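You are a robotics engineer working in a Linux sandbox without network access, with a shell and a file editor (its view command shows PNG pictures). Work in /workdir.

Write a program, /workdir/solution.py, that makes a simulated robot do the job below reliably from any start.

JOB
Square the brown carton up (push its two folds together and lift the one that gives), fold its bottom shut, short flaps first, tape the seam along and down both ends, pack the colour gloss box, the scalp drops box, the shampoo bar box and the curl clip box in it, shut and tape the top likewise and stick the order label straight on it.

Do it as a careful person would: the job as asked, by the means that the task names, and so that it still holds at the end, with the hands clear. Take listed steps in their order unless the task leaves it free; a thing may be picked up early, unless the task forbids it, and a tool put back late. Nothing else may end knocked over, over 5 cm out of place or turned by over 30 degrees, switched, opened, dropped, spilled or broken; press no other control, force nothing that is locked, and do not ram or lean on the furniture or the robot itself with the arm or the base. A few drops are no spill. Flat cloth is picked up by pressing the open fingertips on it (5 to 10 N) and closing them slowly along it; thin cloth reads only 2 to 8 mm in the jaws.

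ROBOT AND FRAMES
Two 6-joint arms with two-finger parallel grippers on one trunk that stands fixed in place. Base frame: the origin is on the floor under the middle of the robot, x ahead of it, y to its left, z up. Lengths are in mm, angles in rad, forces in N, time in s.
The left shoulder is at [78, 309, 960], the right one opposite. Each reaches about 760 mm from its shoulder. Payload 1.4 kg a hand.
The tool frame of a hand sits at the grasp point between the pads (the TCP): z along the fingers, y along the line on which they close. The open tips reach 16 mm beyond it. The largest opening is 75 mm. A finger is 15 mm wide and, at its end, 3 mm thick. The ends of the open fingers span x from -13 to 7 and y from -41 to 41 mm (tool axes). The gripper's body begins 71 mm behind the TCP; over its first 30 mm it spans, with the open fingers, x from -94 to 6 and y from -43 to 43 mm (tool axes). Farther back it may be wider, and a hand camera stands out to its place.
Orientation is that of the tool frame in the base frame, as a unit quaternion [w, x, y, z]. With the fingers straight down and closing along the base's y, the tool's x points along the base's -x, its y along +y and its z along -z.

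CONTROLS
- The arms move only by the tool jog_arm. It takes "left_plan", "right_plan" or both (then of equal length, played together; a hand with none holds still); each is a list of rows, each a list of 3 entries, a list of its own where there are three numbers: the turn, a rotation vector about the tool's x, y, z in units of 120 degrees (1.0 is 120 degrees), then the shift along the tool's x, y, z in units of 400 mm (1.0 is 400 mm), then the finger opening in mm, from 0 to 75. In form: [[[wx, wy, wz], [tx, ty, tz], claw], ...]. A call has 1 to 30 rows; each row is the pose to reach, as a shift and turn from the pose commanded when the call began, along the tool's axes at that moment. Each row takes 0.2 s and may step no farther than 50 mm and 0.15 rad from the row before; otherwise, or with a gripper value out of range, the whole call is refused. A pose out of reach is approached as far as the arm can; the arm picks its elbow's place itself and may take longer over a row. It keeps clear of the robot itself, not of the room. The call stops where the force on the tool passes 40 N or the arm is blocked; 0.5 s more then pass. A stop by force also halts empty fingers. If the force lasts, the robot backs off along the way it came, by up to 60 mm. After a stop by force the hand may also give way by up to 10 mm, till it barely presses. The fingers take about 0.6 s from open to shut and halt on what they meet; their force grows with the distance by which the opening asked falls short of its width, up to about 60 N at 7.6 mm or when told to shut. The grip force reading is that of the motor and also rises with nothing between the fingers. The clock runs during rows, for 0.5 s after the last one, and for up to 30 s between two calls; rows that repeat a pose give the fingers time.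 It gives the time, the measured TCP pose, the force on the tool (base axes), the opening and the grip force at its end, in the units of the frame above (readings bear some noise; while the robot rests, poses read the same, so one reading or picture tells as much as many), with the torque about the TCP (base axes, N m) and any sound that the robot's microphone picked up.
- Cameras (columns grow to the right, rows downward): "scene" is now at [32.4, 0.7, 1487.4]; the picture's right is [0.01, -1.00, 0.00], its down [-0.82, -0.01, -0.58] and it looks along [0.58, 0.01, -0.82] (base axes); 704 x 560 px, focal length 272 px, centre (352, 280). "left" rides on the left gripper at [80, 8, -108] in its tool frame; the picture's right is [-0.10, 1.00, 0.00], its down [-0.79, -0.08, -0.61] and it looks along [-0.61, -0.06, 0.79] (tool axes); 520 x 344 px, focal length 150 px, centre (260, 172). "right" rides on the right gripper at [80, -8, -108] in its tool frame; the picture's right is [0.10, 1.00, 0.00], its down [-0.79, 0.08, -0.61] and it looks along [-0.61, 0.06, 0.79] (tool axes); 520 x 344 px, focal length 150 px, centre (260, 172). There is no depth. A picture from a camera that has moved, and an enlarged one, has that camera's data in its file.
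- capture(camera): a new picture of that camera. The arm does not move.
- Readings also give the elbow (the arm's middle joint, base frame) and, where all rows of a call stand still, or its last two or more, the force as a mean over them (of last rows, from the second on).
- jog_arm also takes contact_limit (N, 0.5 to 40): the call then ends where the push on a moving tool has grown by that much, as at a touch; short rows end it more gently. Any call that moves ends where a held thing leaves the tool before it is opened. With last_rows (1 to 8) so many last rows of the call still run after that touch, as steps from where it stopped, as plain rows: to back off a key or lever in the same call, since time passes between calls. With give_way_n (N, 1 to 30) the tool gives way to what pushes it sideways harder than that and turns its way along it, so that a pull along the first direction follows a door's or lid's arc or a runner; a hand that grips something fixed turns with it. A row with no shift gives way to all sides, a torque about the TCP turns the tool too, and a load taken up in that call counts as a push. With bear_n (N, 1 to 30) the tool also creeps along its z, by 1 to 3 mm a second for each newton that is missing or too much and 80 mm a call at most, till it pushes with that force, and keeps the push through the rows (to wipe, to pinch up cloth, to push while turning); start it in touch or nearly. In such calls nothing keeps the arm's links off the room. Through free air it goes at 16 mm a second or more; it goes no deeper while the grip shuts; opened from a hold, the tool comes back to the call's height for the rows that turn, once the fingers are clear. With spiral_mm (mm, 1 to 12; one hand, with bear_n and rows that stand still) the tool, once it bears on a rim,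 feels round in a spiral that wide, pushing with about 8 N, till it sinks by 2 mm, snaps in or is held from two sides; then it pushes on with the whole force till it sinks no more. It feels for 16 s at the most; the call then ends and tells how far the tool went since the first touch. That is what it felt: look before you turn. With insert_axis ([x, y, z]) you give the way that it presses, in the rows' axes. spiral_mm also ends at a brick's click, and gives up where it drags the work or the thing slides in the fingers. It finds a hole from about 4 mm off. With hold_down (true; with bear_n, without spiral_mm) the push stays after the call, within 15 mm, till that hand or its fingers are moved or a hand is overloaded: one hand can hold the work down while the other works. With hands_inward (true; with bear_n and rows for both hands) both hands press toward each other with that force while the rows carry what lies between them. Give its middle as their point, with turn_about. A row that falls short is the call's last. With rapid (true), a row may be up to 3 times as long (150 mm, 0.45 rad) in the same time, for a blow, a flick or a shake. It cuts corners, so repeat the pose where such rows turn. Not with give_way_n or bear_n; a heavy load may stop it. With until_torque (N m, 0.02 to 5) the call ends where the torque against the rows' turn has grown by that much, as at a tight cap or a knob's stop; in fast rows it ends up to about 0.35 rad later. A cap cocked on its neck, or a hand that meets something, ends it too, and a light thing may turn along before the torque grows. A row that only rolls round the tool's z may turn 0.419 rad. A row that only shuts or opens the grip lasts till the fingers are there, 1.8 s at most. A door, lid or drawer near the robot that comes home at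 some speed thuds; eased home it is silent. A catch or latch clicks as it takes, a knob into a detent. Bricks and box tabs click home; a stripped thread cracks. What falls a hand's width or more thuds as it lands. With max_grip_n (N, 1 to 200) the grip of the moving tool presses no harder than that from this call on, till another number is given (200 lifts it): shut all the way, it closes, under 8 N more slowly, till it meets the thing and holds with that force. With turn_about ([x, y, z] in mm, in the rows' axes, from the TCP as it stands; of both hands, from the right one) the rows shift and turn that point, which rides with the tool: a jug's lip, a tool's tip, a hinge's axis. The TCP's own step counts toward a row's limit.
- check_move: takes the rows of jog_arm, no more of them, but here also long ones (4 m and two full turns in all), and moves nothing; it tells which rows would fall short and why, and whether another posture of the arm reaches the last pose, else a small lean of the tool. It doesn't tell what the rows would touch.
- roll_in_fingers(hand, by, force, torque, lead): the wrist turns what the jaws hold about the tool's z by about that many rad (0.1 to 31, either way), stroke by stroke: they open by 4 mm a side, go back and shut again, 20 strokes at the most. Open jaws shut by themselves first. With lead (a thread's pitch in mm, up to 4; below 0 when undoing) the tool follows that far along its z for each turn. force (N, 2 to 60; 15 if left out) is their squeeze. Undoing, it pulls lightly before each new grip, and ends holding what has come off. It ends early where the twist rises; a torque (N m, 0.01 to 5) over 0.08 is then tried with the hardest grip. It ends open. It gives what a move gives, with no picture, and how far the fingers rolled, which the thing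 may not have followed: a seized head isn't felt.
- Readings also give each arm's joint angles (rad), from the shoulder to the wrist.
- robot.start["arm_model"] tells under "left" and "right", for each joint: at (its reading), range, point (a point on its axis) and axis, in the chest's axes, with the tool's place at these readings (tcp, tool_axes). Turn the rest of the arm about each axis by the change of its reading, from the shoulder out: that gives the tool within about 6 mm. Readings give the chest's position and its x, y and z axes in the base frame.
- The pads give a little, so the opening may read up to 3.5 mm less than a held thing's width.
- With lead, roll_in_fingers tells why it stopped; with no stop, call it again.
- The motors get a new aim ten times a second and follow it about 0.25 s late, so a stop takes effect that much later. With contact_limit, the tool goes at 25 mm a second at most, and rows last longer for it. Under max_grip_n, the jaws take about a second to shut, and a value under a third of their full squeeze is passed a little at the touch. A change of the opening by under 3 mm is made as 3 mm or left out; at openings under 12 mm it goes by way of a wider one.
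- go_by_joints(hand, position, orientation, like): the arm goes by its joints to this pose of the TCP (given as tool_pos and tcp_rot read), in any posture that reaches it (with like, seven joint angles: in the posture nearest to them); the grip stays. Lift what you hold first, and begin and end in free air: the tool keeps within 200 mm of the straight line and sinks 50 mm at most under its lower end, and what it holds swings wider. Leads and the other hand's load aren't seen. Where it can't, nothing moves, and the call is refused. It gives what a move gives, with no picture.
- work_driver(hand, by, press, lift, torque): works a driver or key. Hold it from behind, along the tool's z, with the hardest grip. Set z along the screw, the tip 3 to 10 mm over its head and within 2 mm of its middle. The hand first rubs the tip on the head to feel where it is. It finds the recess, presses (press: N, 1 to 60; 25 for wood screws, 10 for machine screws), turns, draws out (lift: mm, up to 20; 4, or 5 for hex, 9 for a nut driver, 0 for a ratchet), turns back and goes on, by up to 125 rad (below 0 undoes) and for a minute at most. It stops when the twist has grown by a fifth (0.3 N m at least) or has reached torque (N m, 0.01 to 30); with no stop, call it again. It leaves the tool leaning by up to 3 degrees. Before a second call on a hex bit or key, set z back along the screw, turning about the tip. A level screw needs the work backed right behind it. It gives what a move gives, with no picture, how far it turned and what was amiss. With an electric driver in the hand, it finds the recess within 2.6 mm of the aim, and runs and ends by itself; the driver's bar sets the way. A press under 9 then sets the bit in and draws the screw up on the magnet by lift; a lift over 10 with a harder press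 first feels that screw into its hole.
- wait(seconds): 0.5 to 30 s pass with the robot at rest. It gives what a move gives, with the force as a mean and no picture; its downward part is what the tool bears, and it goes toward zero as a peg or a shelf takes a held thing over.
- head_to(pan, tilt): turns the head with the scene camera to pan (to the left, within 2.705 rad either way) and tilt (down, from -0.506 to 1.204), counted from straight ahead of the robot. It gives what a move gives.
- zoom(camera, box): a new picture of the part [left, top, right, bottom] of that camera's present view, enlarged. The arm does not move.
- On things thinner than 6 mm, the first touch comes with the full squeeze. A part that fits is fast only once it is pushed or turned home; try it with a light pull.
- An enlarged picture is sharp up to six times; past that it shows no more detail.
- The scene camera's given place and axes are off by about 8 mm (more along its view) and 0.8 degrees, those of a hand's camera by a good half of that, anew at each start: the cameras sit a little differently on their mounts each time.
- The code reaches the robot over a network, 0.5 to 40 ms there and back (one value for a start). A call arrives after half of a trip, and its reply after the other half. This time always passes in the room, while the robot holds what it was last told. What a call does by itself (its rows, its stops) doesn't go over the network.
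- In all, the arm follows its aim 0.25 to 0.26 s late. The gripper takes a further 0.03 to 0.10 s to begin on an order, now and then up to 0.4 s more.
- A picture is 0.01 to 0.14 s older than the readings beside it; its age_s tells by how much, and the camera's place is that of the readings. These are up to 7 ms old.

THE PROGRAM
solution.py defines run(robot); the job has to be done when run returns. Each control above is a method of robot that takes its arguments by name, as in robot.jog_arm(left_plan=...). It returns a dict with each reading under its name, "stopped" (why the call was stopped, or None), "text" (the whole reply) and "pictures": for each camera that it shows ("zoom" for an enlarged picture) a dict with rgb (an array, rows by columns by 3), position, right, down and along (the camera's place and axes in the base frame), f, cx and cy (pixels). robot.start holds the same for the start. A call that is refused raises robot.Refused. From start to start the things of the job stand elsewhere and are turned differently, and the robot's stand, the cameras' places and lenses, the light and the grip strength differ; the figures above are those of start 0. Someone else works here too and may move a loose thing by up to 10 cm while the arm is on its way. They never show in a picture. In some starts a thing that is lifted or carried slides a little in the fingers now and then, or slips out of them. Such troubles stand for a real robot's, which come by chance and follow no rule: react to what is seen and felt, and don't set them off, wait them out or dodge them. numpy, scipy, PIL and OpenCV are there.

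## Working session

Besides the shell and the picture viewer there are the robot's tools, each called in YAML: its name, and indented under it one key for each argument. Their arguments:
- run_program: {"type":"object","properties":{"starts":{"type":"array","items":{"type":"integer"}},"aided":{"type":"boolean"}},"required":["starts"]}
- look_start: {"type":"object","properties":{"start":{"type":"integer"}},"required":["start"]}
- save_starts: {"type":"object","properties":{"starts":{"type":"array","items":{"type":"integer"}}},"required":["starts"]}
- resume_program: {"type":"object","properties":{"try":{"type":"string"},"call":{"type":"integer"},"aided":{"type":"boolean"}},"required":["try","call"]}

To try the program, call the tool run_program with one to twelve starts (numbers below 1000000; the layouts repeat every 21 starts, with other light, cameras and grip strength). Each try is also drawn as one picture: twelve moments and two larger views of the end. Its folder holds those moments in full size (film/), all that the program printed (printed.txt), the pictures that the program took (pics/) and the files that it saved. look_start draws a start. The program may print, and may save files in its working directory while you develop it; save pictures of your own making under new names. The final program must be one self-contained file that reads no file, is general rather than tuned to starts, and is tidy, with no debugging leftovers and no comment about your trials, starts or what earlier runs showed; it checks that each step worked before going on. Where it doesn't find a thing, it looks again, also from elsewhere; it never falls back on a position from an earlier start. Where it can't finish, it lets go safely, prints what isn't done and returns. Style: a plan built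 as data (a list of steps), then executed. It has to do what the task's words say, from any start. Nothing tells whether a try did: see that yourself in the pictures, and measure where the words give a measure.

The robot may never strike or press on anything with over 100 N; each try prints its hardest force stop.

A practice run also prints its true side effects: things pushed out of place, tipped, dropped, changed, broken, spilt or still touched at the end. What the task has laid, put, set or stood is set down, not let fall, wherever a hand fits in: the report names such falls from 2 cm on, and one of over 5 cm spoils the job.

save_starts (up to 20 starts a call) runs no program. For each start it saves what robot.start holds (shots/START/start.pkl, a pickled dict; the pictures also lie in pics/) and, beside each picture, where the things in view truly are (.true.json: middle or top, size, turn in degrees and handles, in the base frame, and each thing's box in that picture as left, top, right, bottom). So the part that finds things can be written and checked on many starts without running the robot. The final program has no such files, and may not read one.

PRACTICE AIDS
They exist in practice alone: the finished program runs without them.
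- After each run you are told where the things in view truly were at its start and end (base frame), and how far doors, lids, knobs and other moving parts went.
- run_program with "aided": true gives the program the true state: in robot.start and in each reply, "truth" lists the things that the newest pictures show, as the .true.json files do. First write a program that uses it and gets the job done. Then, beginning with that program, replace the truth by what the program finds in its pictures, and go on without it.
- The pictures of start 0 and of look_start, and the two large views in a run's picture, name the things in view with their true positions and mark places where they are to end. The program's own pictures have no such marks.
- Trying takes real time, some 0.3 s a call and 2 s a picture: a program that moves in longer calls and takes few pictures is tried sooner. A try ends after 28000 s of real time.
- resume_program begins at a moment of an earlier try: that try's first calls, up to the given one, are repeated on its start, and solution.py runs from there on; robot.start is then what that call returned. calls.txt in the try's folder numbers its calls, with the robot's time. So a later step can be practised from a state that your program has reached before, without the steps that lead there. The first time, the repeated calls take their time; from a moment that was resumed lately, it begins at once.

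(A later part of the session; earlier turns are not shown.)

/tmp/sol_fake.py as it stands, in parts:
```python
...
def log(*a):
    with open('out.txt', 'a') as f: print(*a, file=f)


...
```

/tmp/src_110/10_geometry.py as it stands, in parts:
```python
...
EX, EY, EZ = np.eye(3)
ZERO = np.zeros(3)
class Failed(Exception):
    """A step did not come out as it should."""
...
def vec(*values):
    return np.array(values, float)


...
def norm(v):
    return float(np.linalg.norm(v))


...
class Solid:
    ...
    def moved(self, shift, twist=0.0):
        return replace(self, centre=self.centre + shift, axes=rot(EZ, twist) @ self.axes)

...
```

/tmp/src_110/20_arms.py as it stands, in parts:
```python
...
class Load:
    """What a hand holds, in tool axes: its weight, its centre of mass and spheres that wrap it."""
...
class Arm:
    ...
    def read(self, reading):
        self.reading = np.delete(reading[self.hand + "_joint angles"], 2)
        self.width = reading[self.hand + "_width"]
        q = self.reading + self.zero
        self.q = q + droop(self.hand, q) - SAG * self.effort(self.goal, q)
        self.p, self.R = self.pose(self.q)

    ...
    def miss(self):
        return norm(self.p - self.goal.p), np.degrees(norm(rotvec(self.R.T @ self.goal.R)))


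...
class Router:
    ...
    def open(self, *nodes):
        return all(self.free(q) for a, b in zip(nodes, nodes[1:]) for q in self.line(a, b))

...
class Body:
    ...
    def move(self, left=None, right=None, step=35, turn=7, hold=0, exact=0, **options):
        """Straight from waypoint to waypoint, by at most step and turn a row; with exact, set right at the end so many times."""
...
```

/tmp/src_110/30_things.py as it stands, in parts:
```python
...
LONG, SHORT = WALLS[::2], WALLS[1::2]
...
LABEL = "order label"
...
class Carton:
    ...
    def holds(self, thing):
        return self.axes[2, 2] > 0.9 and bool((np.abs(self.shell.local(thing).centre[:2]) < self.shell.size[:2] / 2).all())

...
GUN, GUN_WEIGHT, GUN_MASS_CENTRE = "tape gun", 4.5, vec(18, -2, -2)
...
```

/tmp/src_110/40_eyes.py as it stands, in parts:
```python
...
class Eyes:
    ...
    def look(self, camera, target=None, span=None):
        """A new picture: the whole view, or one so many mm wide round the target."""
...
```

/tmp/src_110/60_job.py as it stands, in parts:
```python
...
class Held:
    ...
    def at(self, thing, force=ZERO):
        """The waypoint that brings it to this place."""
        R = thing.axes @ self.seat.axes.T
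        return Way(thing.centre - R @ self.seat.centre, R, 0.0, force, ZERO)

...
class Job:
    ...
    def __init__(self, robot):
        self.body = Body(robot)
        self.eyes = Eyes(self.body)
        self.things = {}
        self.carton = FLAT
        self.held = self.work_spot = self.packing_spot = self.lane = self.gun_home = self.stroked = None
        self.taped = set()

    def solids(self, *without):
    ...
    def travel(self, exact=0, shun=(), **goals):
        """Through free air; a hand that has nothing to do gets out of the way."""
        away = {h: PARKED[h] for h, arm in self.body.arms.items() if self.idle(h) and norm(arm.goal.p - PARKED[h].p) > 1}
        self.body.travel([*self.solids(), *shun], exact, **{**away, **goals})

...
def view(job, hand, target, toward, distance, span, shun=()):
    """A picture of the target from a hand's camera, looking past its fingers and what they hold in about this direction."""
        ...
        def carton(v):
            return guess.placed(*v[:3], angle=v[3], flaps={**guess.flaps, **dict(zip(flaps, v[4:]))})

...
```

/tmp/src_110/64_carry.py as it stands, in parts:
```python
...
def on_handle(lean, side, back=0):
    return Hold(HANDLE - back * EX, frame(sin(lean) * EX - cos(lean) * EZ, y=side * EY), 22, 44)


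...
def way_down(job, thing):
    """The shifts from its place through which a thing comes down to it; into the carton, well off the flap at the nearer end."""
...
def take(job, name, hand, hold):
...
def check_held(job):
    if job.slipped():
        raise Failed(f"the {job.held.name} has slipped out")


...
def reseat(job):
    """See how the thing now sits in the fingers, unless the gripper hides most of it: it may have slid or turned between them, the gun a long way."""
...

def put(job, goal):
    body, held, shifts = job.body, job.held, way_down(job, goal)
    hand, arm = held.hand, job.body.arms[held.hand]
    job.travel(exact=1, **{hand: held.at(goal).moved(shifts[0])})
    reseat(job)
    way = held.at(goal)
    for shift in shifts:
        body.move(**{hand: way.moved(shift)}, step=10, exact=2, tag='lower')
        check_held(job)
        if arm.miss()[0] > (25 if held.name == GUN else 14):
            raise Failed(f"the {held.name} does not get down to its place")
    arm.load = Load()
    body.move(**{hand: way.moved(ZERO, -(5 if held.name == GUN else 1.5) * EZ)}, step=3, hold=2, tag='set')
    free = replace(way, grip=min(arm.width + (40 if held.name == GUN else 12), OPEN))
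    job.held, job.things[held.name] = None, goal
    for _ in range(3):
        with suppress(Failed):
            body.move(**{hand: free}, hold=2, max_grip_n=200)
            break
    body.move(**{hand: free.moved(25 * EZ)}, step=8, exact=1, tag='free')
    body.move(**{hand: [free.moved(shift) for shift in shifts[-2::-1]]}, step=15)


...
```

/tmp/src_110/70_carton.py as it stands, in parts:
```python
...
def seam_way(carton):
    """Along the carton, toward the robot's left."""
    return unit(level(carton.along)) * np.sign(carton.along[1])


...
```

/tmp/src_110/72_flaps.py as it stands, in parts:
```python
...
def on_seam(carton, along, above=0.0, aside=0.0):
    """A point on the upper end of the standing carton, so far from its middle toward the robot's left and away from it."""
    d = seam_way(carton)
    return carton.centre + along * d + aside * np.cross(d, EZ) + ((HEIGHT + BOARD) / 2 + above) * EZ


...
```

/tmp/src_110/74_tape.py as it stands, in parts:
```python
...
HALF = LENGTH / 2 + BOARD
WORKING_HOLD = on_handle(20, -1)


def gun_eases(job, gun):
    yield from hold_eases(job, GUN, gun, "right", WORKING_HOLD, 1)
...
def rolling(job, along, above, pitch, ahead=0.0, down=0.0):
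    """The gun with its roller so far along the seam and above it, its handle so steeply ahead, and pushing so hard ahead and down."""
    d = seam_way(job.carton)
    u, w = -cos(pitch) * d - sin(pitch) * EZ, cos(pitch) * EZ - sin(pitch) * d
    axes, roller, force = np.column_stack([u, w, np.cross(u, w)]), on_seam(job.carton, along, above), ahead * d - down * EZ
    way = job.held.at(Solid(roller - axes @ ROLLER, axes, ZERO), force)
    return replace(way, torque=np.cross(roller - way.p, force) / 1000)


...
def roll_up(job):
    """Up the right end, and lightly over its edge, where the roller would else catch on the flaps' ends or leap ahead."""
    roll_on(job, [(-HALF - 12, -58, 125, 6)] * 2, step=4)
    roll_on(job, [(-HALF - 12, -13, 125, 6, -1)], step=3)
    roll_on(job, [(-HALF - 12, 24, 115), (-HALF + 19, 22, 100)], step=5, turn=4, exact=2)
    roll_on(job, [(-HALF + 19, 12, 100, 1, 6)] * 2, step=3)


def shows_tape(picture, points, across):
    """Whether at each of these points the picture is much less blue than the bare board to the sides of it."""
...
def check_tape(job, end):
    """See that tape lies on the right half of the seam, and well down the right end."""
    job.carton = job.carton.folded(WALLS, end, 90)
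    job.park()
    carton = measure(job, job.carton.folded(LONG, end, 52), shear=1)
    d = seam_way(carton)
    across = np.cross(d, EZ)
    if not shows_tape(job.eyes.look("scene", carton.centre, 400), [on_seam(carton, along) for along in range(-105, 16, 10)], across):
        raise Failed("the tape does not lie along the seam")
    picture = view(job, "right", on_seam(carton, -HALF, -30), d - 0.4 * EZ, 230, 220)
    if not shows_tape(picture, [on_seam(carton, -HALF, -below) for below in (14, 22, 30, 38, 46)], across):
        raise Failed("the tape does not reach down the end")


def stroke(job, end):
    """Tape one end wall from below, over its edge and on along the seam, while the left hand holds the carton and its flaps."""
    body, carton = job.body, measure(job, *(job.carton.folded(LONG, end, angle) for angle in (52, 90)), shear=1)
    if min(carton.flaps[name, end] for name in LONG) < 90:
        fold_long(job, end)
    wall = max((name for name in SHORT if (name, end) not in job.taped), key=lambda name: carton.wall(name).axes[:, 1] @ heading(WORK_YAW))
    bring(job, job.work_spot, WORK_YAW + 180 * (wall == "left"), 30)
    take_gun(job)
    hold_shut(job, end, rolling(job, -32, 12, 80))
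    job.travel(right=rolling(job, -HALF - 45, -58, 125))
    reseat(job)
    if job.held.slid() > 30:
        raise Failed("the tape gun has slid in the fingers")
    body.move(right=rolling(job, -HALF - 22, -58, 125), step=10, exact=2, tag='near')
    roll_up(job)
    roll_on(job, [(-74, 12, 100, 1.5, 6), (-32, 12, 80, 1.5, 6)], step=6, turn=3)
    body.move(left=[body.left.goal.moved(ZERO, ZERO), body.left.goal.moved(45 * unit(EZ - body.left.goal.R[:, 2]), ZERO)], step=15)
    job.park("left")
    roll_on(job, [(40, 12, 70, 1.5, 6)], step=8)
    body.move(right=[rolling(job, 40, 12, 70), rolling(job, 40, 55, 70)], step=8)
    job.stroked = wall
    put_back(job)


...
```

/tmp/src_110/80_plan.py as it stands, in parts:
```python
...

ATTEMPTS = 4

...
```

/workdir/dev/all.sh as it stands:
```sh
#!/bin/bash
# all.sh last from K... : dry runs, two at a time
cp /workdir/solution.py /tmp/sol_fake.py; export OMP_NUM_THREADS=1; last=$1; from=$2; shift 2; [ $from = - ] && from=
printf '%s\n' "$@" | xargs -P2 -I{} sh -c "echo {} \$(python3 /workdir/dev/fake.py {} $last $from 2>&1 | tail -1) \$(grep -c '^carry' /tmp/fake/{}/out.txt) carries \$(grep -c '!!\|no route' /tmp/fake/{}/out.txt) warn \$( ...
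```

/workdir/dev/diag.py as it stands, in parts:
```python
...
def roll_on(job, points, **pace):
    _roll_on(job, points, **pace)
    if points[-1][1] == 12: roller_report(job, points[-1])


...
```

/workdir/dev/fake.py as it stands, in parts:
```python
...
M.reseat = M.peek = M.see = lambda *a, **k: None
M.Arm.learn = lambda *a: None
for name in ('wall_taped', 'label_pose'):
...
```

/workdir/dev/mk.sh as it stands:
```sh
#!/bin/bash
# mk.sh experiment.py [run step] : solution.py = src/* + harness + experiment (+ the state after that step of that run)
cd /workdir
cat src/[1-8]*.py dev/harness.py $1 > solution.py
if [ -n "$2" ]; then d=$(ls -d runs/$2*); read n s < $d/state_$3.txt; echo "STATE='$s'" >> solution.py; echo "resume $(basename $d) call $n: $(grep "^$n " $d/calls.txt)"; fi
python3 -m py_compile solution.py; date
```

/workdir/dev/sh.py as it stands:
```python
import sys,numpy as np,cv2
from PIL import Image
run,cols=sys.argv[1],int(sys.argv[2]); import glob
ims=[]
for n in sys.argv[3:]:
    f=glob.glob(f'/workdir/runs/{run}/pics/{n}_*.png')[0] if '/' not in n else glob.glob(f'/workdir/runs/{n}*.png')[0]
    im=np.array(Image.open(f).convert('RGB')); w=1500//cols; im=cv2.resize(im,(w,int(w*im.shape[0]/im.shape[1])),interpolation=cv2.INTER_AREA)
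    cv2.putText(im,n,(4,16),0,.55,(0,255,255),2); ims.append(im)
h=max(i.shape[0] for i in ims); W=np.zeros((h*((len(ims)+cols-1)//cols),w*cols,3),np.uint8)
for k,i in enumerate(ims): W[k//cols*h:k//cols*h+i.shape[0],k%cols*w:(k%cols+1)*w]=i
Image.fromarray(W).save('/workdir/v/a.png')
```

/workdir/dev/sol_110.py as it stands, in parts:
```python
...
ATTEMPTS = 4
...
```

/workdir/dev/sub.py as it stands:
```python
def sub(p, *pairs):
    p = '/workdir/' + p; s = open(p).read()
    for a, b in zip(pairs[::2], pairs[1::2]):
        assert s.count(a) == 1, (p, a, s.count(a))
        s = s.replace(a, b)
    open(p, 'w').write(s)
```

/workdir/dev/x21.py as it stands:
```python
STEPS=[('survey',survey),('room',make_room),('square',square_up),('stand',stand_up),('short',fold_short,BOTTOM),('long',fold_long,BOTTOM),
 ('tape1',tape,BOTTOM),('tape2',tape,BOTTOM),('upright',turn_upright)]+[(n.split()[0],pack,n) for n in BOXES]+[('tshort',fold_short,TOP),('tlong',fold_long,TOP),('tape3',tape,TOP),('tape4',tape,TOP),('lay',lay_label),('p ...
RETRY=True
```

```bash
cd /workdir; cat > /tmp/e.py <<'EOF'
exec(open('/workdir/dev/sub.py').read())
sub('src/74_tape.py',
"WORKING_HOLD = on_handle(20, -1)\n", "WORKING_HOLD = on_handle(20, -1)\n# How far beside the seam the roller is aimed, after so many strokes whose tape did not take.\nASIDES = (0, -7, 7, -13, 13)\n",
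"""    axes, roller, force = np.column_stack([u, w, np.cross(u, w)]), on_seam(job.carton, along, above), ahead * d - down * EZ
""",
"""    axes, force = np.column_stack([u, w, np.cross(u, w)]), ahead * d - down * EZ
    roller = on_seam(job.carton, along, above, ASIDES[job.missed_strokes % len(ASIDES)])
""",
"[(-HALF + 19, 12, 100, 1, 6)] * 2", "[(-HALF + 19, 12, 100, 0.5, 6)] * 2",
"[(-74, 12, 100, 1.5, 6), (-32, 12, 80, 1.5, 6)]", "[(-66, 12, 100, 0.5, 6), (-22, 12, 80, 0.5, 6)]",
"[(40, 12, 70, 1.5, 6)], step=8", "[(55, 12, 70, 0.3, 6)], step=8",
"[rolling(job, 40, 12, 70), rolling(job, 40, 55, 70)]", "[rolling(job, 55, 12, 70), rolling(job, 55, 55, 70)]",
'''    """See that tape lies on the right half of the seam, and well down the right end."""''',
'''    """See that tape lies along the seam from its right end, after the second stroke all the way, and well down that end."""''',
"""    across = np.cross(d, EZ)
    if not shows_tape(job.eyes.look("scene", carton.centre, 400), [on_seam(carton, along) for along in range(-105, 16, 10)], across):
        raise Failed("the tape does not lie along the seam")
    picture = view(job, "right", on_seam(carton, -HALF, -30), d - 0.4 * EZ, 230, 220)
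    if not shows_tape(picture, [on_seam(carton, -HALF, -below) for below in (14, 22, 30, 38, 46)], across):
        raise Failed("the tape does not reach down the end")
""",
"""    across, reach = np.cross(d, EZ), 100 if any((name, end) in job.taped for name in SHORT) else -10
    if not shows_tape(job.eyes.look("scene", carton.centre, 400), [on_seam(carton, along) for along in range(-105, reach, 10)], across):
        job.missed_strokes += 1
        raise Failed("the tape does not lie along the seam")
    picture = view(job, "right", on_seam(carton, -HALF, -30), d - 0.4 * EZ, 230, 220)
    if not shows_tape(picture, [on_seam(carton, -HALF, -below) for below in (14, 22, 30, 38, 46)], across):
        job.missed_strokes += 1
        raise Failed("the tape does not reach down the end")
""")
sub('src/60_job.py', "        self.taped = set()\n", "        self.taped, self.missed_strokes = set(), 0\n")
sub('src/80_plan.py', "ATTEMPTS = 4", "ATTEMPTS = 6")
sub('src/64_carry.py',
"""def put(job, goal):
    body, held, shifts = job.body, job.held, way_down(job, goal)
    hand, arm = held.hand, job.body.arms[held.hand]
    job.travel(exact=1, **{hand: held.at(goal).moved(shifts[0])})
    reseat(job)
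    way = held.at(goal)
    for shift in shifts:
        body.move(**{hand: way.moved(shift)}, step=10, exact=2, tag='lower')
        check_held(job)
        if arm.miss()[0] > (25 if held.name == GUN else 14):
            raise Failed(f"the {held.name} does not get down to its place")
    arm.load = Load()
""",
'''def lower(job, goal):
    """Bring the held thing down to just over its goal; gives the shifts through which it came.

    Where it or the hand lands on the edge of a flap, it is lifted and comes down again a little to one side.
    """
    held, carton, (*above, last) = job.held, job.carton, way_down(job, goal)
    along, aside, _ = (np.sign((goal.centre - carton.centre) @ carton.axes) * carton.axes).T
    for nudge in (ZERO, 11 * along, -10 * aside, -8 * along) if carton.holds(goal) else (ZERO,):
        shifts = [shift + nudge for shift in above] + [last]
        for shift in shifts:
            job.body.move(**{held.hand: held.at(goal).moved(shift)}, step=10, exact=2, tag='lower')
            check_held(job)
            if job.body.arms[held.hand].miss()[0] > (25 if held.name == GUN else 14):
                break
        else:
            return shifts
    raise Failed(f"the {held.name} does not get down to its place")


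def put(job, goal):
    body, held = job.body, job.held
    hand, arm = held.hand, job.body.arms[held.hand]
    job.travel(exact=1, **{hand: held.at(goal).moved(way_down(job, goal)[0])})
    reseat(job)
    way, shifts = held.at(goal), lower(job, goal)
    arm.load = Load()
''')
EOF
python3 /tmp/e.py; grep -n "class Held" -A22 src/*.py | cut -d- -f3-; cat runs/110_start93/calls.txt | grep -v jog_arm | sed -n 95,175p | awk '{printf "%s:%s:%s ",$1,$2,substr($4,1,3)}'; ls runs/110_start93/pics | grep png | sort -n | awk -F_ '$1>440 && $1<745' | tr '\n' ' '
```

```text
src/60_job.py:8:class Held:
    """A thing in a hand: how and from where it was taken, and how it sits in the tool's axes."""
    name: str
    hand: str
    hold: "Hold"
    origin: Solid
    seat: Solid

    def at(self, thing, force=ZERO):
        """The waypoint that brings it to this place."""
        R = thing.axes @ self.seat.axes.T
        return Way(thing.centre - R @ self.seat.centre, R, 0.0, force, ZERO)

    def slid(self):
        return norm(self.seat.centre @ self.seat.axes + self.hold.p)


class Job:
    """What is known of the table, and the means to look and to move."""

    def __init__(self, robot):
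        self.body = Body(robot)
        self.eyes = Eyes(self.body)
177:311.2:cap 188:327.8:go_ 189:327.8:zoo 190:327.9:zoo 191:332.2:zoo 194:349.0:go_ 195:349.7:go_ 205:368.6:go_ 206:368.6:zoo 209:379.0:go_ 210:379.7:go_ 238:420.1:zoo 241:437.8:wai 244:444.0:zoo 245:447.5:zoo 247:463.4:go_ 248:464.1:go_ 259:482.5:zoo 261:493.8:go_ 262:494.6:go_ 265:497.1:zoo 279:518.7:wai 286:530.9:go_ 287:531.7:go_ 288:531.7:zoo 291:558.3:go_ 292:559.1:go_ 295:561.4:zoo 312:586.6:wai 319:600.3:go_ 320:601.0:go_ 321:601.1:zoo 323:620.6:go_ 324:621.3:go_ 325:621.4:zoo 328:656.0:go_ 333:667.4:go_ 336:669.7:zoo 354:695.0:wai 361:710.8:go_ 364:718.9:go_ 365:718.9:zoo 367:735.7:go_ 368:736.5:go_ 377:747.4:zoo 379:757.9:go_ 380:758.7:go_ 383:761.0:zoo 400:785.7:wai 406:797.1:go_ 407:797.9:go_ 408:798.0:zoo 409:806.7:zoo 411:809.8:go_ 412:810.6:go_ 413:810.6:zoo 416:828.6:go_ 417:829.4:go_ 426:839.9:zoo 428:845.1:go_ 429:845.2:zoo 431:853.0:go_ 432:853.7:go_ 435:857.1:wai 436:857.1:zoo 445:872.0:go_ 448:875.3:wai 449:875.3:cap 456:884.1:go_ 457:884.8:go_ 460:887.9:go_ 462:891.0:go_ 465:894.4:wai 466:894.4:cap 478:913.3:go_ 479:914.1:go_ 480:914.1:zoo 482:917.5:go_ 483:918.2:go_ 484:918.3:zoo 485:927.4:zoo 455_zoom.png 456_zoom.png 460_zoom.png 474_zoom.png 477_zoom.png 484_zoom.png 498_right.png 515_right.png 529_zoom.png 534_zoom.png 535_zoom.png 541_zoom.png 565_zoom.png 572_zoom.png 586_zoom.png 601_zoom.png 605_zoom.png 606_zoom.png 618_zoom.png 625_zoom.png 642_zoom.png 646_zoom.png 647_zoom.png 653_zoom.png 667_right.png 678_zoom.png 684_zoom.png 698_zoom.png 702_right.png 726_right.png 739_zoom.png 740_zoom.png 744_zoom.png 
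```

```bash
cd /workdir; python3 dev/sh.py 110_start93 4 477 484 498 515 529 534 565 572 646 653 667 678
```

```text
(no output)
```

View /workdir/v/a.png

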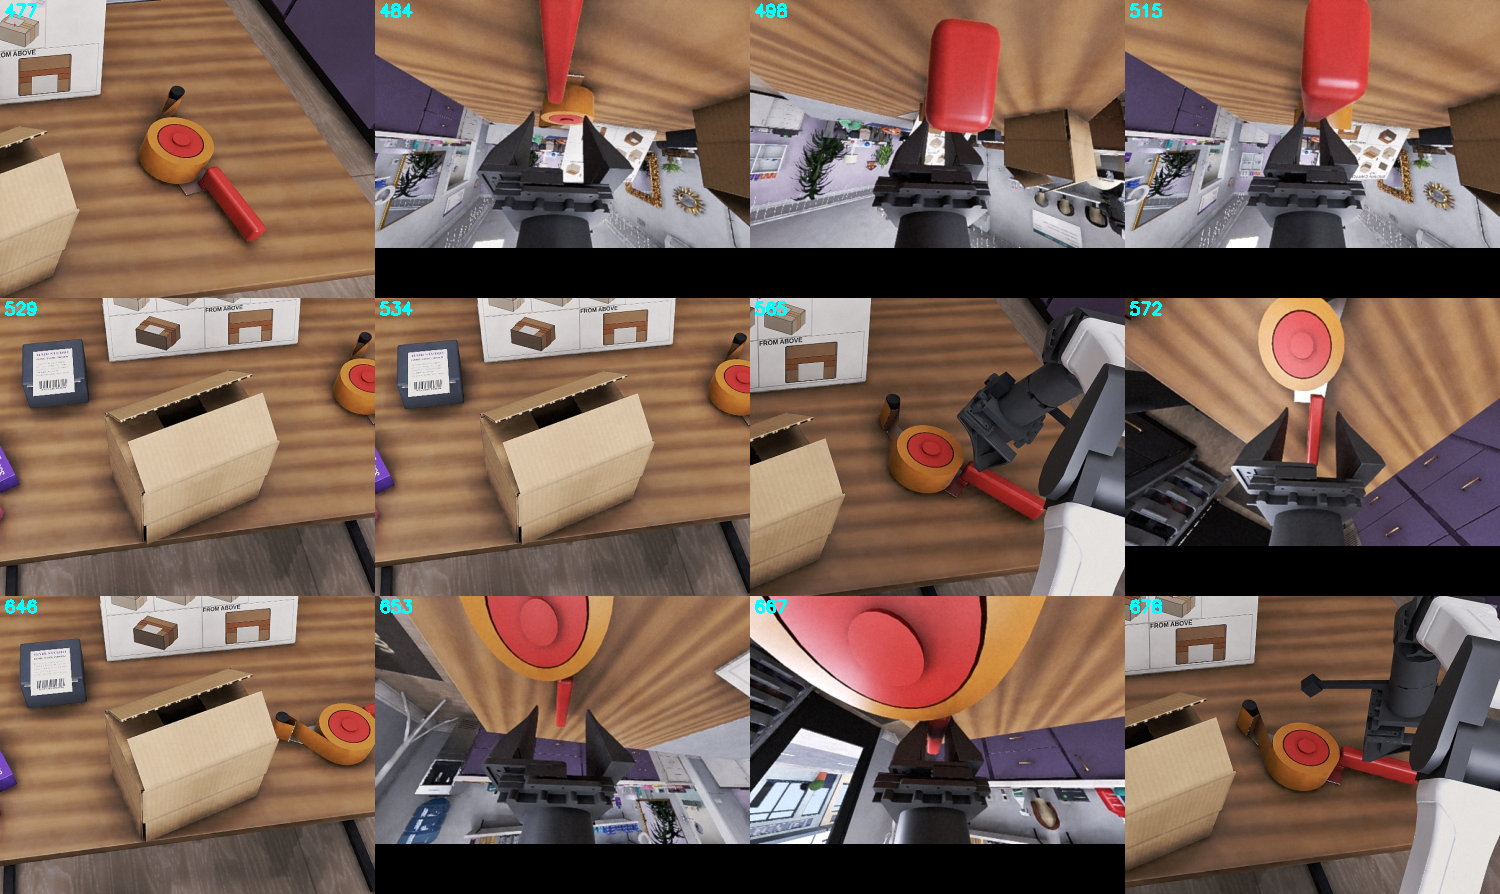

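```bash
cd /workdir; cat > dev/inject.py <<'EOF'
FAULT = dict(tape=0, pack=0)
_survey = survey
def survey(job):
    _survey(job)
    t = [t for t in job.body.robot.start.get('truth') or [] if t['name'] == LABEL]
    for xy, f in (((678, 37), dict(pack=12)), ((624, 176), dict(tape=22)), ((718, 123), dict(tape=-16, pack=20))):
        if t and norm(vec(*t[0]['centre'][:2]) - xy) < 3: FAULT.update(f)
    log('FAULT', FAULT)


_rolling = rolling
def rolling(job, *a):
    return _rolling(job, *a).moved(FAULT['tape'] * np.cross(seam_way(job.carton), EZ))


_lower, _way_down = lower, way_down
def lower(job, goal):
    global way_down
    if job.held.name.startswith('colour') and job.carton.holds(goal):
        way_down = lambda job, thing: [s + FAULT['pack'] * seam_way(job.carton) for s in _way_down(job, thing)[:-1]] + [6 * EZ]
    try: return _lower(job, goal)
    finally: way_down = _way_down


EOF
dev/mk.sh dev/x21.py; (time dev/all.sh - - 3 16) 2>&1 | tail -n 6 | cut -c1-250; cat dev/diag.py dev/inject.py dev/x21.py > dev/x34.py; sed -i 's/if points\[-1\]\[1\] == 12: roller_report/if points[-1][0] > -30: roller_report/' dev/x34.py; dev/mk.sh dev/x34.py
```

```text
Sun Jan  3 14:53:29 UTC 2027
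3 failed in tape1 3 carries 0 warn == long done #187 t=342.4 cpu=20.4 AttributeError: 'Job' object has no attribute 'missed_strokes'
16 failed in tape1 4 carries 1 warn == long done #312 t=394.9 cpu=21.1 AttributeError: 'Job' object has no attribute 'missed_strokes'

real	1m4.901s
user	1m45.621s
sys	0m0.146s
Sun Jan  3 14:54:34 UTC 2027
```

```bash
cd /workdir; sed -i 's/^M.Arm.learn = lambda \*a: None/M.Arm.learn = lambda *a: None; M.Job.missed_strokes = 0/' dev/fake.py; dev/mk.sh dev/x21.py; (time dev/all.sh - long 3 16) 2>&1 | tail -n 6 | cut -c1-250; grep '!!\|no route' /tmp/fake/16/out.txt | cut -c1-200; dev/mk.sh dev/x34.py
```

```text
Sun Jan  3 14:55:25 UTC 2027
16 6 carries 0 warn == gunback done #931 t=1297.1 cpu=0.3
3 6 carries 1 warn == gunback done #799 t=1279.4 cpu=0.3

real	1m12.469s
user	2m19.377s
sys	0m0.176s
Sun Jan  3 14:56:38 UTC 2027
```

```bash
cd /workdir; grep -B2 '!!\|no route' /tmp/fake/3/out.txt | cut -c1-200
```

```text
  trace 10 f=1.0 lag=0 l a=0 e=[-0.  0. -0.] r a=87 e=[-0. -0.  0.]
  trace 11 f=1.0 lag=0 l a=0 e=[-0.  0. -0.] r a=87 e=[-0. -0.  0.]
  no route left [(0, 16), (1, 162)] 2 10 [1.17, 0.7, 1.92, -0.45, 2.05, 0.38] [-1.16, 0.2, 1.56, 1.38, 1.57, -0.12]
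```

run_program:
  starts: [94,100,101,98,105,106,107,108,109,110,111,112]
  aided: true

```text
start 94: the program ran to its end; ended at 2743 s after 1417 calls; force stops 0; side effects: none; picture: runs/112_start94/film.png
truly, at the start (base frame, mm): brown carton middle [463.0, -290.0, 742.0], turned -99.0 degrees; colour gloss box middle [404.0, 154.0, 758.0], turned 67.0 degrees; brown carton inside top [421.0, -283.0, 818.0], turned -99.0 degrees; scalp drops box middle [380.0, 30.0, 758.0], turned -87.0 degrees; shampoo bar box middle [424.0, -55.0, 755.0], turned -167.0 degrees; curl clip box middle [517.0, 58.0, 752.0], turned -87.0 degrees; order label middle [606.0, -13.0, 815.0], turned -84.0 degrees; brown carton front bottom flap middle [378.0, -276.0, 742.0], turned to 0.0 degrees (shut 90.0, open 0.0); brown carton left bottom flap middle [387.0, -242.0, 748.0], turned to 0.0 degrees (shut 90.0, open 0.0); brown carton back bottom flap middle [354.0, -424.0, 751.0], turned to 0.0 degrees (shut 90.0, open 0.0); brown carton left wall middle [469.0, -255.0, 748.0], turned to 2.0 degrees (shut 90.0, open 0.0); brown carton back wall middle [439.0, -438.0, 751.0], turned to 178.0 degrees (shut 90.0, open 0.0); brown carton left top flap middle [550.0, -268.0, 748.0], turned to 0.0 degrees (shut 90.0, open 0.0); brown carton front top flap middle [548.0, -304.0, 742.0], turned to 0.0 degrees (shut 90.0, open 0.0); brown carton back top flap middle [524.0, -452.0, 751.0], turned to 0.0 degrees (shut 90.0, open 0.0)
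truly, at the end (base frame, mm): brown carton middle [463.0, -99.0, 790.0], turned -27.0 degrees; scalp drops box middle [393.0, -123.0, 765.0], turned 63.0 degrees; shampoo bar box middle [358.0, -173.0, 798.0], turned 63.0 degrees; curl clip box middle [385.0, -113.0, 796.0], turned 63.0 degrees; order label middle [440.0, -137.0, 840.0], turned -116.0 degrees; red tape gun middle [586.0, -620.0, 769.0], turned 7.0 degrees; brown carton right wall middle [526.0, -218.0, 790.0], turned to 91.5 degrees (shut 90.0, open 0.0); brown carton back wall middle [390.0, -235.0, 790.0], turned to 88.5 degrees (shut 90.0, open 0.0); brown carton right top flap middle [493.0, -199.0, 834.0], turned to 90.2 degrees (shut 90.0, open 0.0)
truly, parts that move: brown carton front bottom flap turns from 90 (shut) to 0 (open) degrees: 0 at the start, -0.7 to 90.4 on the way, 90 at the end; brown carton left bottom flap turns from 90 (shut) to 0 (open) degrees: 0 at the start, 0 to 152.8 on the way, 89.7 at the end; brown carton back bottom flap turns from 90 (shut) to 0 (open) degrees: 0 at the start, -9.7 to 90.4 on the way, 90 at the end; brown carton left wall turns from 90 (shut) to 0 (open) degrees: 2 at the start, 2 to 135 on the way, 91.5 at the end; brown carton back wall turns from 90 (shut) to 0 (open) degrees: 178 at the start, 45 to 178 on the way, 88.5 at the end; brown carton left top flap turns from 90 (shut) to 0 (open) degrees: 0 at the start, 0 to 101.8 on the way, 89.9 at the end; brown carton front top flap turns from 90 (shut) to 0 (open) degrees: 0 at the start, -0.8 to 90.3 on the way, 90.2 at the end; brown carton back top flap turns from 90 (shut) to 0 (open) degrees: 0 at the start, -0.2 to 90.3 on the way, 90 at the end

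start 100: the program ran to its end; ended at 2677 s after 1398 calls; force stops 0; side effects: none; picture: runs/112_start100/film.png
truly, at the start (base frame, mm): brown carton middle [429.0, -200.0, 742.0], turned -63.0 degrees; colour gloss box middle [436.0, 150.0, 758.0], turned -101.0 degrees; brown carton inside top [391.0, -219.0, 818.0], turned -63.0 degrees; scalp drops box middle [397.0, 64.0, 758.0], turned -117.0 degrees; shampoo bar box middle [360.0, -27.0, 755.0], turned -98.0 degrees; curl clip box middle [498.0, 15.0, 752.0], turned 91.0 degrees; order label middle [678.0, 37.0, 815.0], turned -95.0 degrees; brown carton left bottom flap middle [339.0, -206.0, 748.0], turned to 0.0 degrees (shut 90.0, open 0.0); brown carton front bottom flap middle [352.0, -239.0, 742.0], turned to 0.0 degrees (shut 90.0, open 0.0); brown carton left wall middle [413.0, -168.0, 748.0], turned to 2.0 degrees (shut 90.0, open 0.0); brown carton back bottom flap middle [421.0, -372.0, 751.0], turned to 0.0 degrees (shut 90.0, open 0.0); brown carton back wall middle [498.0, -333.0, 751.0], turned to 178.0 degrees (shut 90.0, open 0.0); brown carton left top flap middle [486.0, -130.0, 748.0], turned to 0.0 degrees (shut 90.0, open 0.0); brown carton front top flap middle [505.0, -160.0, 742.0], turned to 0.0 degrees (shut 90.0, open 0.0); brown carton back top flap middle [574.0, -293.0, 751.0], turned to 0.0 degrees (shut 90.0, open 0.0)
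truly, at the end (base frame, mm): brown carton middle [500.0, -105.0, 790.0], turned -66.0 degrees; colour gloss box middle [389.0, -117.0, 765.0], turned 25.0 degrees; brown carton inside top [430.0, -137.0, 748.0], turned -66.0 degrees; scalp drops box middle [436.0, -90.0, 765.0], turned 25.0 degrees; shampoo bar box middle [377.0, -102.0, 798.0], turned 21.0 degrees; curl clip box middle [437.0, -76.0, 796.0], turned -156.0 degrees; order label middle [462.0, -133.0, 840.0], turned -156.0 degrees; red tape gun middle [526.0, -588.0, 769.0], turned 9.0 degrees
truly, parts that move: brown carton left bottom flap turns from 90 (shut) to 0 (open) degrees: 0 at the start, 0 to 151.9 on the way, 89.7 at the end; brown carton front bottom flap turns from 90 (shut) to 0 (open) degrees: 0 at the start, 0 to 90.4 on the way, 90 at the end; brown carton left wall turns from 90 (shut) to 0 (open) degrees: 2 at the start, 2 to 135 on the way, 87.4 at the end; brown carton back bottom flap turns from 90 (shut) to 0 (open) degrees: 0 at the start, -9.9 to 90.1 on the way, 90 at the end; brown carton back wall turns from 90 (shut) to 0 (open) degrees: 178 at the start, 45 to 178 on the way, 92.6 at the end; brown carton left top flap turns from 90 (shut) to 0 (open) degrees: 0 at the start, -0.9 to 105.3 on the way, 89.9 at the end; brown carton front top flap turns from 90 (shut) to 0 (open) degrees: 0 at the start, -1.5 to 90.4 on the way, 90.3 at the end; brown carton back top flap turns from 90 (shut) to 0 (open) degrees: 0 at the start, -3 to 90.3 on the way, 90.2 at the end

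start 101: the program ran to its end; ended at 2224 s after 1174 calls; force stops 1, the hardest at 40 N; side effects: none; picture: runs/112_start101/film.png
truly, at the start (base frame, mm): brown carton middle [427.0, -69.0, 742.0], turned -91.0 degrees; colour gloss box middle [387.0, 365.0, 758.0], turned -97.0 degrees; brown carton inside top [385.0, -69.0, 818.0], turned -91.0 degrees; scalp drops box middle [458.0, 228.0, 758.0], turned -49.0 degrees; shampoo bar box middle [341.0, 110.0, 755.0], turned -88.0 degrees; curl clip box middle [484.0, 119.0, 752.0], turned -100.0 degrees; order label middle [624.0, 176.0, 815.0], turned -99.0 degrees; brown carton left bottom flap middle [345.0, -33.0, 748.0], turned to 0.0 degrees (shut 90.0, open 0.0); brown carton front bottom flap middle [340.0, -68.0, 742.0], turned to 0.0 degrees (shut 90.0, open 0.0); brown carton left wall middle [427.0, -34.0, 748.0], turned to 2.0 degrees (shut 90.0, open 0.0); brown carton back bottom flap middle [338.0, -218.0, 751.0], turned to 0.0 degrees (shut 90.0, open 0.0); brown carton back wall middle [424.0, -219.0, 751.0], turned to 178.0 degrees (shut 90.0, open 0.0); brown carton left top flap middle [510.0, -36.0, 748.0], turned to 0.0 degrees (shut 90.0, open 0.0); brown carton front top flap middle [513.0, -71.0, 742.0], turned to 0.0 degrees (shut 90.0, open 0.0); brown carton back top flap middle [510.0, -221.0, 751.0], turned to 0.0 degrees (shut 90.0, open 0.0); label feeder middle [649.0, 172.0, 777.0], turned -99.0 degrees
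truly, at the end (base frame, mm): brown carton middle [484.0, 53.0, 932.0], turned -152.0 degrees; colour gloss box middle [375.0, 367.0, 758.0], turned -98.0 degrees; brown carton inside top [530.0, 35.0, 859.0], turned -152.0 degrees; scalp drops box middle [457.0, 229.0, 758.0], turned -51.0 degrees; shampoo bar box middle [426.0, 441.0, 755.0], turned -89.0 degrees; curl clip box middle [525.0, 342.0, 752.0], turned -65.0 degrees; red tape gun middle [443.0, -463.0, 769.0], turned 39.0 degrees
truly, parts that move: brown carton left bottom flap turns from 90 (shut) to 0 (open) degrees: 0 at the start, -0.1 to 152.6 on the way, 89.8 at the end; brown carton front bottom flap turns from 90 (shut) to 0 (open) degrees: 0 at the start, 0 to 90.4 on the way, 90.1 at the end; brown carton left wall turns from 90 (shut) to 0 (open) degrees: 2 at the start, 2 to 128 on the way, 87.5 at the end; brown carton back bottom flap turns from 90 (shut) to 0 (open) degrees: 0 at the start, -11.9 to 90.3 on the way, 90.1 at the end; brown carton back wall turns from 90 (shut) to 0 (open) degrees: 178 at the start, 45 to 178 on the way, 92.5 at the end; brown carton left top flap turns from 90 (shut) to 0 (open) degrees: 0 at the start, 0 to 28.3 on the way, 11.9 at the end; brown carton front top flap turns from 90 (shut) to 0 (open) degrees: 0 at the start, -0.3 to 2.1 on the way, 0.1 at the end; brown carton back top flap turns from 90 (shut) to 0 (open) degrees: 0 at the start, -23.8 to 0 on the way, -9.8 at the end
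tape1: the tape does not lie along the seam
tape1: the tape does not lie along the seam
tape1: the tape does not lie along the seam
colour: the colour gloss box does not get down to its place
colour: the carton is not as it should be
colour: the carton is not as it should be
colour: the carton is not as it should be
colour: the carton is not as it should be
colour: the carton is not as it should be
failed in colour

start 98: the program ran to its end; ended at 3027 s after 1673 calls; force stops 0; side effects: none; picture: runs/112_start98/film.png
truly, at the start (base frame, mm): brown carton middle [527.0, -153.0, 742.0], turned -84.0 degrees; colour gloss box middle [578.0, 162.0, 758.0], turned -60.0 degrees; brown carton inside top [485.0, -158.0, 818.0], turned -84.0 degrees; scalp drops box middle [428.0, 216.0, 758.0], turned -29.0 degrees; shampoo bar box middle [444.0, 47.0, 755.0], turned -62.0 degrees; curl clip box middle [621.0, 45.0, 752.0], turned -40.0 degrees; order label middle [718.0, 123.0, 815.0], turned -94.0 degrees; brown carton left bottom flap middle [441.0, -127.0, 748.0], turned to 0.0 degrees (shut 90.0, open 0.0); brown carton front bottom flap middle [441.0, -162.0, 742.0], turned to 0.0 degrees (shut 90.0, open 0.0); brown carton back bottom flap middle [457.0, -311.0, 751.0], turned to 0.0 degrees (shut 90.0, open 0.0); brown carton left wall middle [523.0, -118.0, 748.0], turned to 2.0 degrees (shut 90.0, open 0.0); brown carton back wall middle [542.0, -302.0, 751.0], turned to 178.0 degrees (shut 90.0, open 0.0); brown carton left top flap middle [605.0, -110.0, 748.0], turned to 0.0 degrees (shut 90.0, open 0.0); brown carton back top flap middle [628.0, -293.0, 751.0], turned to 0.0 degrees (shut 90.0, open 0.0)
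truly, at the end (base frame, mm): brown carton middle [357.0, -147.0, 790.0], turned 108.0 degrees; colour gloss box middle [462.0, -96.0, 765.0], turned -156.0 degrees; brown carton inside top [430.0, -123.0, 748.0], turned 108.0 degrees; scalp drops box middle [421.0, -168.0, 765.0], turned -162.0 degrees; shampoo bar box middle [493.0, -175.0, 782.0], turned -158.0 degrees; curl clip box middle [422.0, -185.0, 796.0], turned -163.0 degrees; order label middle [718.0, 123.0, 815.0], turned -94.0 degrees; red tape gun middle [544.0, -532.0, 769.0], turned 38.0 degrees
truly, parts that move: brown carton left bottom flap turns from 90 (shut) to 0 (open) degrees: 0 at the start, -0.1 to 158.3 on the way, 89.7 at the end; brown carton front bottom flap turns from 90 (shut) to 0 (open) degrees: 0 at the start, -1.5 to 90.4 on the way, 90 at the end; brown carton back bottom flap turns from 90 (shut) to 0 (open) degrees: 0 at the start, -9.3 to 90.4 on the way, 90 at the end; brown carton left wall turns from 90 (shut) to 0 (open) degrees: 2 at the start, 2 to 135 on the way, 87.8 at the end; brown carton back wall turns from 90 (shut) to 0 (open) degrees: 178 at the start, 45 to 178 on the way, 92.2 at the end; brown carton left top flap turns from 90 (shut) to 0 (open) degrees: 0 at the start, 0 to 102.9 on the way, 61.2 at the end; brown carton back top flap turns from 90 (shut) to 0 (open) degrees: 0 at the start, -4.4 to 3 on the way, -1.4 at the end; brown carton front top flap turns from 90 (shut) to 0 (open) degrees: 0 at the start, -2.4 to 2.9 on the way, -1.3 at the end
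tape1: the tape does not reach down the end
tape1: the tape does not reach down the end
colour: the colour gloss box does not get down to its place
colour: the colour gloss box does not get down to its place
colour: the colour gloss box does not get down to its place
tshort: the short flaps do not stay down
tshort: the short flaps do not stay down
tshort: the short flaps do not stay down
tshort: the short flaps do not stay down
tshort: the short flaps do not stay down
tshort: the short flaps do not stay down
failed in tshort

start 105: the program ran to its end; ended at 1996 s after 1109 calls; force stops 0; side effects: none; picture: runs/112_start105/film.png
truly, at the start (base frame, mm): brown carton middle [491.0, -202.0, 742.0], turned -85.0 degrees; colour gloss box middle [469.0, 212.0, 758.0], turned -174.0 degrees; brown carton inside top [450.0, -205.0, 818.0], turned -85.0 degrees; scalp drops box middle [612.0, 56.0, 758.0], turned 120.0 degrees; shampoo bar box middle [480.0, 15.0, 755.0], turned 3.0 degrees; curl clip box middle [655.0, -87.0, 752.0], turned 7.0 degrees; order label middle [744.0, 87.0, 815.0], turned -78.0 degrees; brown carton left bottom flap middle [406.0, -174.0, 748.0], turned to 0.0 degrees (shut 90.0, open 0.0); brown carton front bottom flap middle [405.0, -209.0, 742.0], turned to 0.0 degrees (shut 90.0, open 0.0); brown carton left wall middle [488.0, -167.0, 748.0], turned to 2.0 degrees (shut 90.0, open 0.0); brown carton back bottom flap middle [418.0, -359.0, 751.0], turned to 0.0 degrees (shut 90.0, open 0.0); brown carton back wall middle [504.0, -351.0, 751.0], turned to 178.0 degrees (shut 90.0, open 0.0); brown carton left top flap middle [571.0, -160.0, 748.0], turned to 0.0 degrees (shut 90.0, open 0.0);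 brown carton front top flap middle [577.0, -195.0, 742.0], turned to 0.0 degrees (shut 90.0, open 0.0); brown carton back top flap middle [590.0, -344.0, 751.0], turned to 0.0 degrees (shut 90.0, open 0.0)
truly, at the end (base frame, mm): brown carton middle [410.0, -41.0, 790.0], turned 104.0 degrees; colour gloss box middle [531.0, -50.0, 765.0], turned -166.0 degrees; shampoo bar box middle [576.0, 208.0, 779.0], turned 82.0 degrees; curl clip box middle [540.0, 162.0, 752.0], turned 83.0 degrees; order label middle [744.0, 87.0, 815.0], turned -78.0 degrees; red tape gun middle [526.0, -512.0, 769.0], turned 36.0 degrees
truly, parts that move: brown carton left bottom flap turns from 90 (shut) to 0 (open) degrees: 0 at the start, -0.1 to 156.8 on the way, 89.8 at the end; brown carton front bottom flap turns from 90 (shut) to 0 (open) degrees: 0 at the start, -0.7 to 90.5 on the way, 90.1 at the end; brown carton left wall turns from 90 (shut) to 0 (open) degrees: 2 at the start, 2 to 135 on the way, 89.6 at the end; brown carton back bottom flap turns from 90 (shut) to 0 (open) degrees: 0 at the start, -8.8 to 90.4 on the way, 90.1 at the end; brown carton back wall turns from 90 (shut) to 0 (open) degrees: 178 at the start, 45 to 178 on the way, 90.4 at the end; brown carton left top flap turns from 90 (shut) to 0 (open) degrees: 0 at the start, 0 to 8.3 on the way, 1.1 at the end; brown carton front top flap turns from 90 (shut) to 0 (open) degrees: 0 at the start, -0.5 to 2.7 on the way, 1.1 at the end; brown carton back top flap turns from 90 (shut) to 0 (open) degrees: 0 at the start, -0.4 to 1.9 on the way, -0.4 at the end
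room: the fingers do not get round the scalp drops box
upright: the carton does not tip over
shampoo: a hand has run into something or lost its hold
shampoo: the shampoo bar box is not to be seen
shampoo: the shampoo bar box is not to be seen
shampoo: the shampoo bar box is not to be seen
shampoo: the shampoo bar box is not to be seen
shampoo: the shampoo bar box is not to be seen
failed in shampoo

start 106: the program ran to its end; ended at 2680 s after 1372 calls; force stops 0; side effects: none; picture: runs/112_start106/film.png
truly, at the start (base frame, mm): brown carton middle [368.0, -78.0, 742.0], turned -67.0 degrees; colour gloss box middle [536.0, 215.0, 758.0], turned 168.0 degrees; brown carton inside top [329.0, -95.0, 818.0], turned -67.0 degrees; scalp drops box middle [351.0, 220.0, 758.0], turned -94.0 degrees; shampoo bar box middle [425.0, 141.0, 755.0], turned 177.0 degrees; curl clip box middle [337.0, 329.0, 752.0], turned 73.0 degrees; order label middle [635.0, 172.0, 815.0], turned -84.0 degrees; brown carton left bottom flap middle [278.0, -79.0, 748.0], turned to 0.0 degrees (shut 90.0, open 0.0); brown carton front bottom flap middle [289.0, -113.0, 742.0], turned to 0.0 degrees (shut 90.0, open 0.0); brown carton left wall middle [354.0, -46.0, 748.0], turned to 2.0 degrees (shut 90.0, open 0.0); brown carton left top flap middle [429.0, -13.0, 748.0], turned to 0.0 degrees (shut 90.0, open 0.0); brown carton back bottom flap middle [348.0, -250.0, 751.0], turned to 0.0 degrees (shut 90.0, open 0.0); brown carton front top flap middle [447.0, -44.0, 742.0], turned to 0.0 degrees (shut 90.0, open 0.0); brown carton back wall middle [428.0, -216.0, 751.0], turned to 178.0 degrees (shut 90.0, open 0.0); brown carton back top flap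 middle [507.0, -181.0, 751.0], turned to 0.0 degrees (shut 90.0, open 0.0); label feeder middle [660.0, 175.0, 777.0], turned -84.0 degrees
truly, at the end (base frame, mm): brown carton middle [493.0, -108.0, 790.0], turned -67.0 degrees; colour gloss box middle [375.0, -118.0, 765.0], turned 22.0 degrees; brown carton inside top [422.0, -138.0, 748.0], turned -67.0 degrees; scalp drops box middle [426.0, -87.0, 765.0], turned 22.0 degrees; shampoo bar box middle [365.0, -99.0, 798.0], turned 20.0 degrees; curl clip box middle [427.0, -76.0, 796.0], turned -158.0 degrees; order label middle [392.0, -165.0, 840.0], turned -157.0 degrees; red tape gun middle [478.0, -405.0, 769.0], turned 17.0 degrees; brown carton right wall middle [466.0, -244.0, 790.0], turned to 87.4 degrees (shut 90.0, open 0.0); brown carton right top flap middle [450.0, -210.0, 832.0], turned to 93.5 degrees (shut 90.0, open 0.0); brown carton back wall middle [354.0, -173.0, 790.0], turned to 92.6 degrees (shut 90.0, open 0.0); brown carton back top flap middle [389.0, -159.0, 838.0], turned to 90.1 degrees (shut 90.0, open 0.0); brown carton back bottom flap middle [389.0, -159.0, 742.0], turned to 90.0 degrees (shut 90.0, open 0.0); brown carton front top flap middle [458.0, -123.0, 838.0], turned to 90.1 degrees (shut 90.0, open 0.0); brown carton front bottom flap middle [458.0, -123.0, 742.0], turned to 90.0 degrees (shut 90.0, open 0.0); brown carton left top flap middle [397.0, -72.0, 834.0], turned to 89.8 degrees (shut 90.0, open 0.0)
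truly, parts that move: brown carton left bottom flap turns from 90 (shut) to 0 (open) degrees: 0 at the start, 0 to 152.6 on the way, 89.7 at the end; brown carton front bottom flap turns from 90 (shut) to 0 (open) degrees: 0 at the start, -0.5 to 90.4 on the way, 90 at the end; brown carton left wall turns from 90 (shut) to 0 (open) degrees: 2 at the start, 2 to 135 on the way, 87.4 at the end; brown carton left top flap turns from 90 (shut) to 0 (open) degrees: 0 at the start, -1.8 to 105.3 on the way, 89.8 at the end; brown carton back bottom flap turns from 90 (shut) to 0 (open) degrees: 0 at the start, -11.4 to 90.3 on the way, 90 at the end; brown carton front top flap turns from 90 (shut) to 0 (open) degrees: 0 at the start, -1.1 to 90.5 on the way, 90.1 at the end; brown carton back wall turns from 90 (shut) to 0 (open) degrees: 178 at the start, 45 to 178 on the way, 92.6 at the end; brown carton back top flap turns from 90 (shut) to 0 (open) degrees: 0 at the start, -3.8 to 90.2 on the way, 90.1 at the end
stand: the flap is not in the fingers
tape1: a hand has run into something or lost its hold

start 107: the program ran to its end; ended at 1668 s after 875 calls; force stops 0; side effects: none; picture: runs/112_start107/film.png
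truly, at the start (base frame, mm): colour gloss box middle [455.0, 114.0, 758.0], turned 17.0 degrees; brown carton inside top [401.0, -78.0, 818.0], turned -108.0 degrees; scalp drops box middle [368.0, 259.0, 758.0], turned 26.0 degrees; shampoo bar box middle [314.0, 108.0, 755.0], turned -84.0 degrees; curl clip box middle [550.0, 255.0, 752.0], turned 34.0 degrees; order label middle [617.0, 116.0, 815.0], turned -85.0 degrees; brown carton back bottom flap middle [312.0, -206.0, 751.0], turned to 0.0 degrees (shut 90.0, open 0.0); brown carton front bottom flap middle [359.0, -64.0, 742.0], turned to 0.0 degrees (shut 90.0, open 0.0); brown carton left bottom flap middle [374.0, -32.0, 748.0], turned to 0.0 degrees (shut 90.0, open 0.0); brown carton back wall middle [394.0, -233.0, 751.0], turned to 178.0 degrees (shut 90.0, open 0.0); brown carton left wall middle [452.0, -57.0, 748.0], turned to 2.0 degrees (shut 90.0, open 0.0); brown carton back top flap middle [476.0, -260.0, 751.0], turned to 0.0 degrees (shut 90.0, open 0.0); brown carton front top flap middle [523.0, -118.0, 742.0], turned to 0.0 degrees (shut 90.0, open 0.0); brown carton left top flap middle [530.0, -83.0, 748.0], turned to 0.0 degrees (shut 90.0, open 0.0); label feeder middle [643.0, 118.0, 777.0], turned -85.0 degrees; red tape gun middle [462.0, -486.0, 769.0], turned -1.0 degrees
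truly, at the end (base frame, mm): brown carton middle [425.0, -98.0, 897.0], turned 113.0 degrees; colour gloss box middle [524.0, 349.0, 758.0], turned 115.0 degrees; brown carton inside top [389.0, -113.0, 819.0], turned 113.0 degrees; scalp drops box middle [368.0, 259.0, 758.0], turned 26.0 degrees; shampoo bar box middle [408.0, 375.0, 755.0], turned -78.0 degrees; curl clip box middle [550.0, 255.0, 752.0], turned 34.0 degrees; order label middle [617.0, 116.0, 815.0], turned -85.0 degrees; red tape gun middle [456.0, -478.0, 769.0], turned 40.0 degrees
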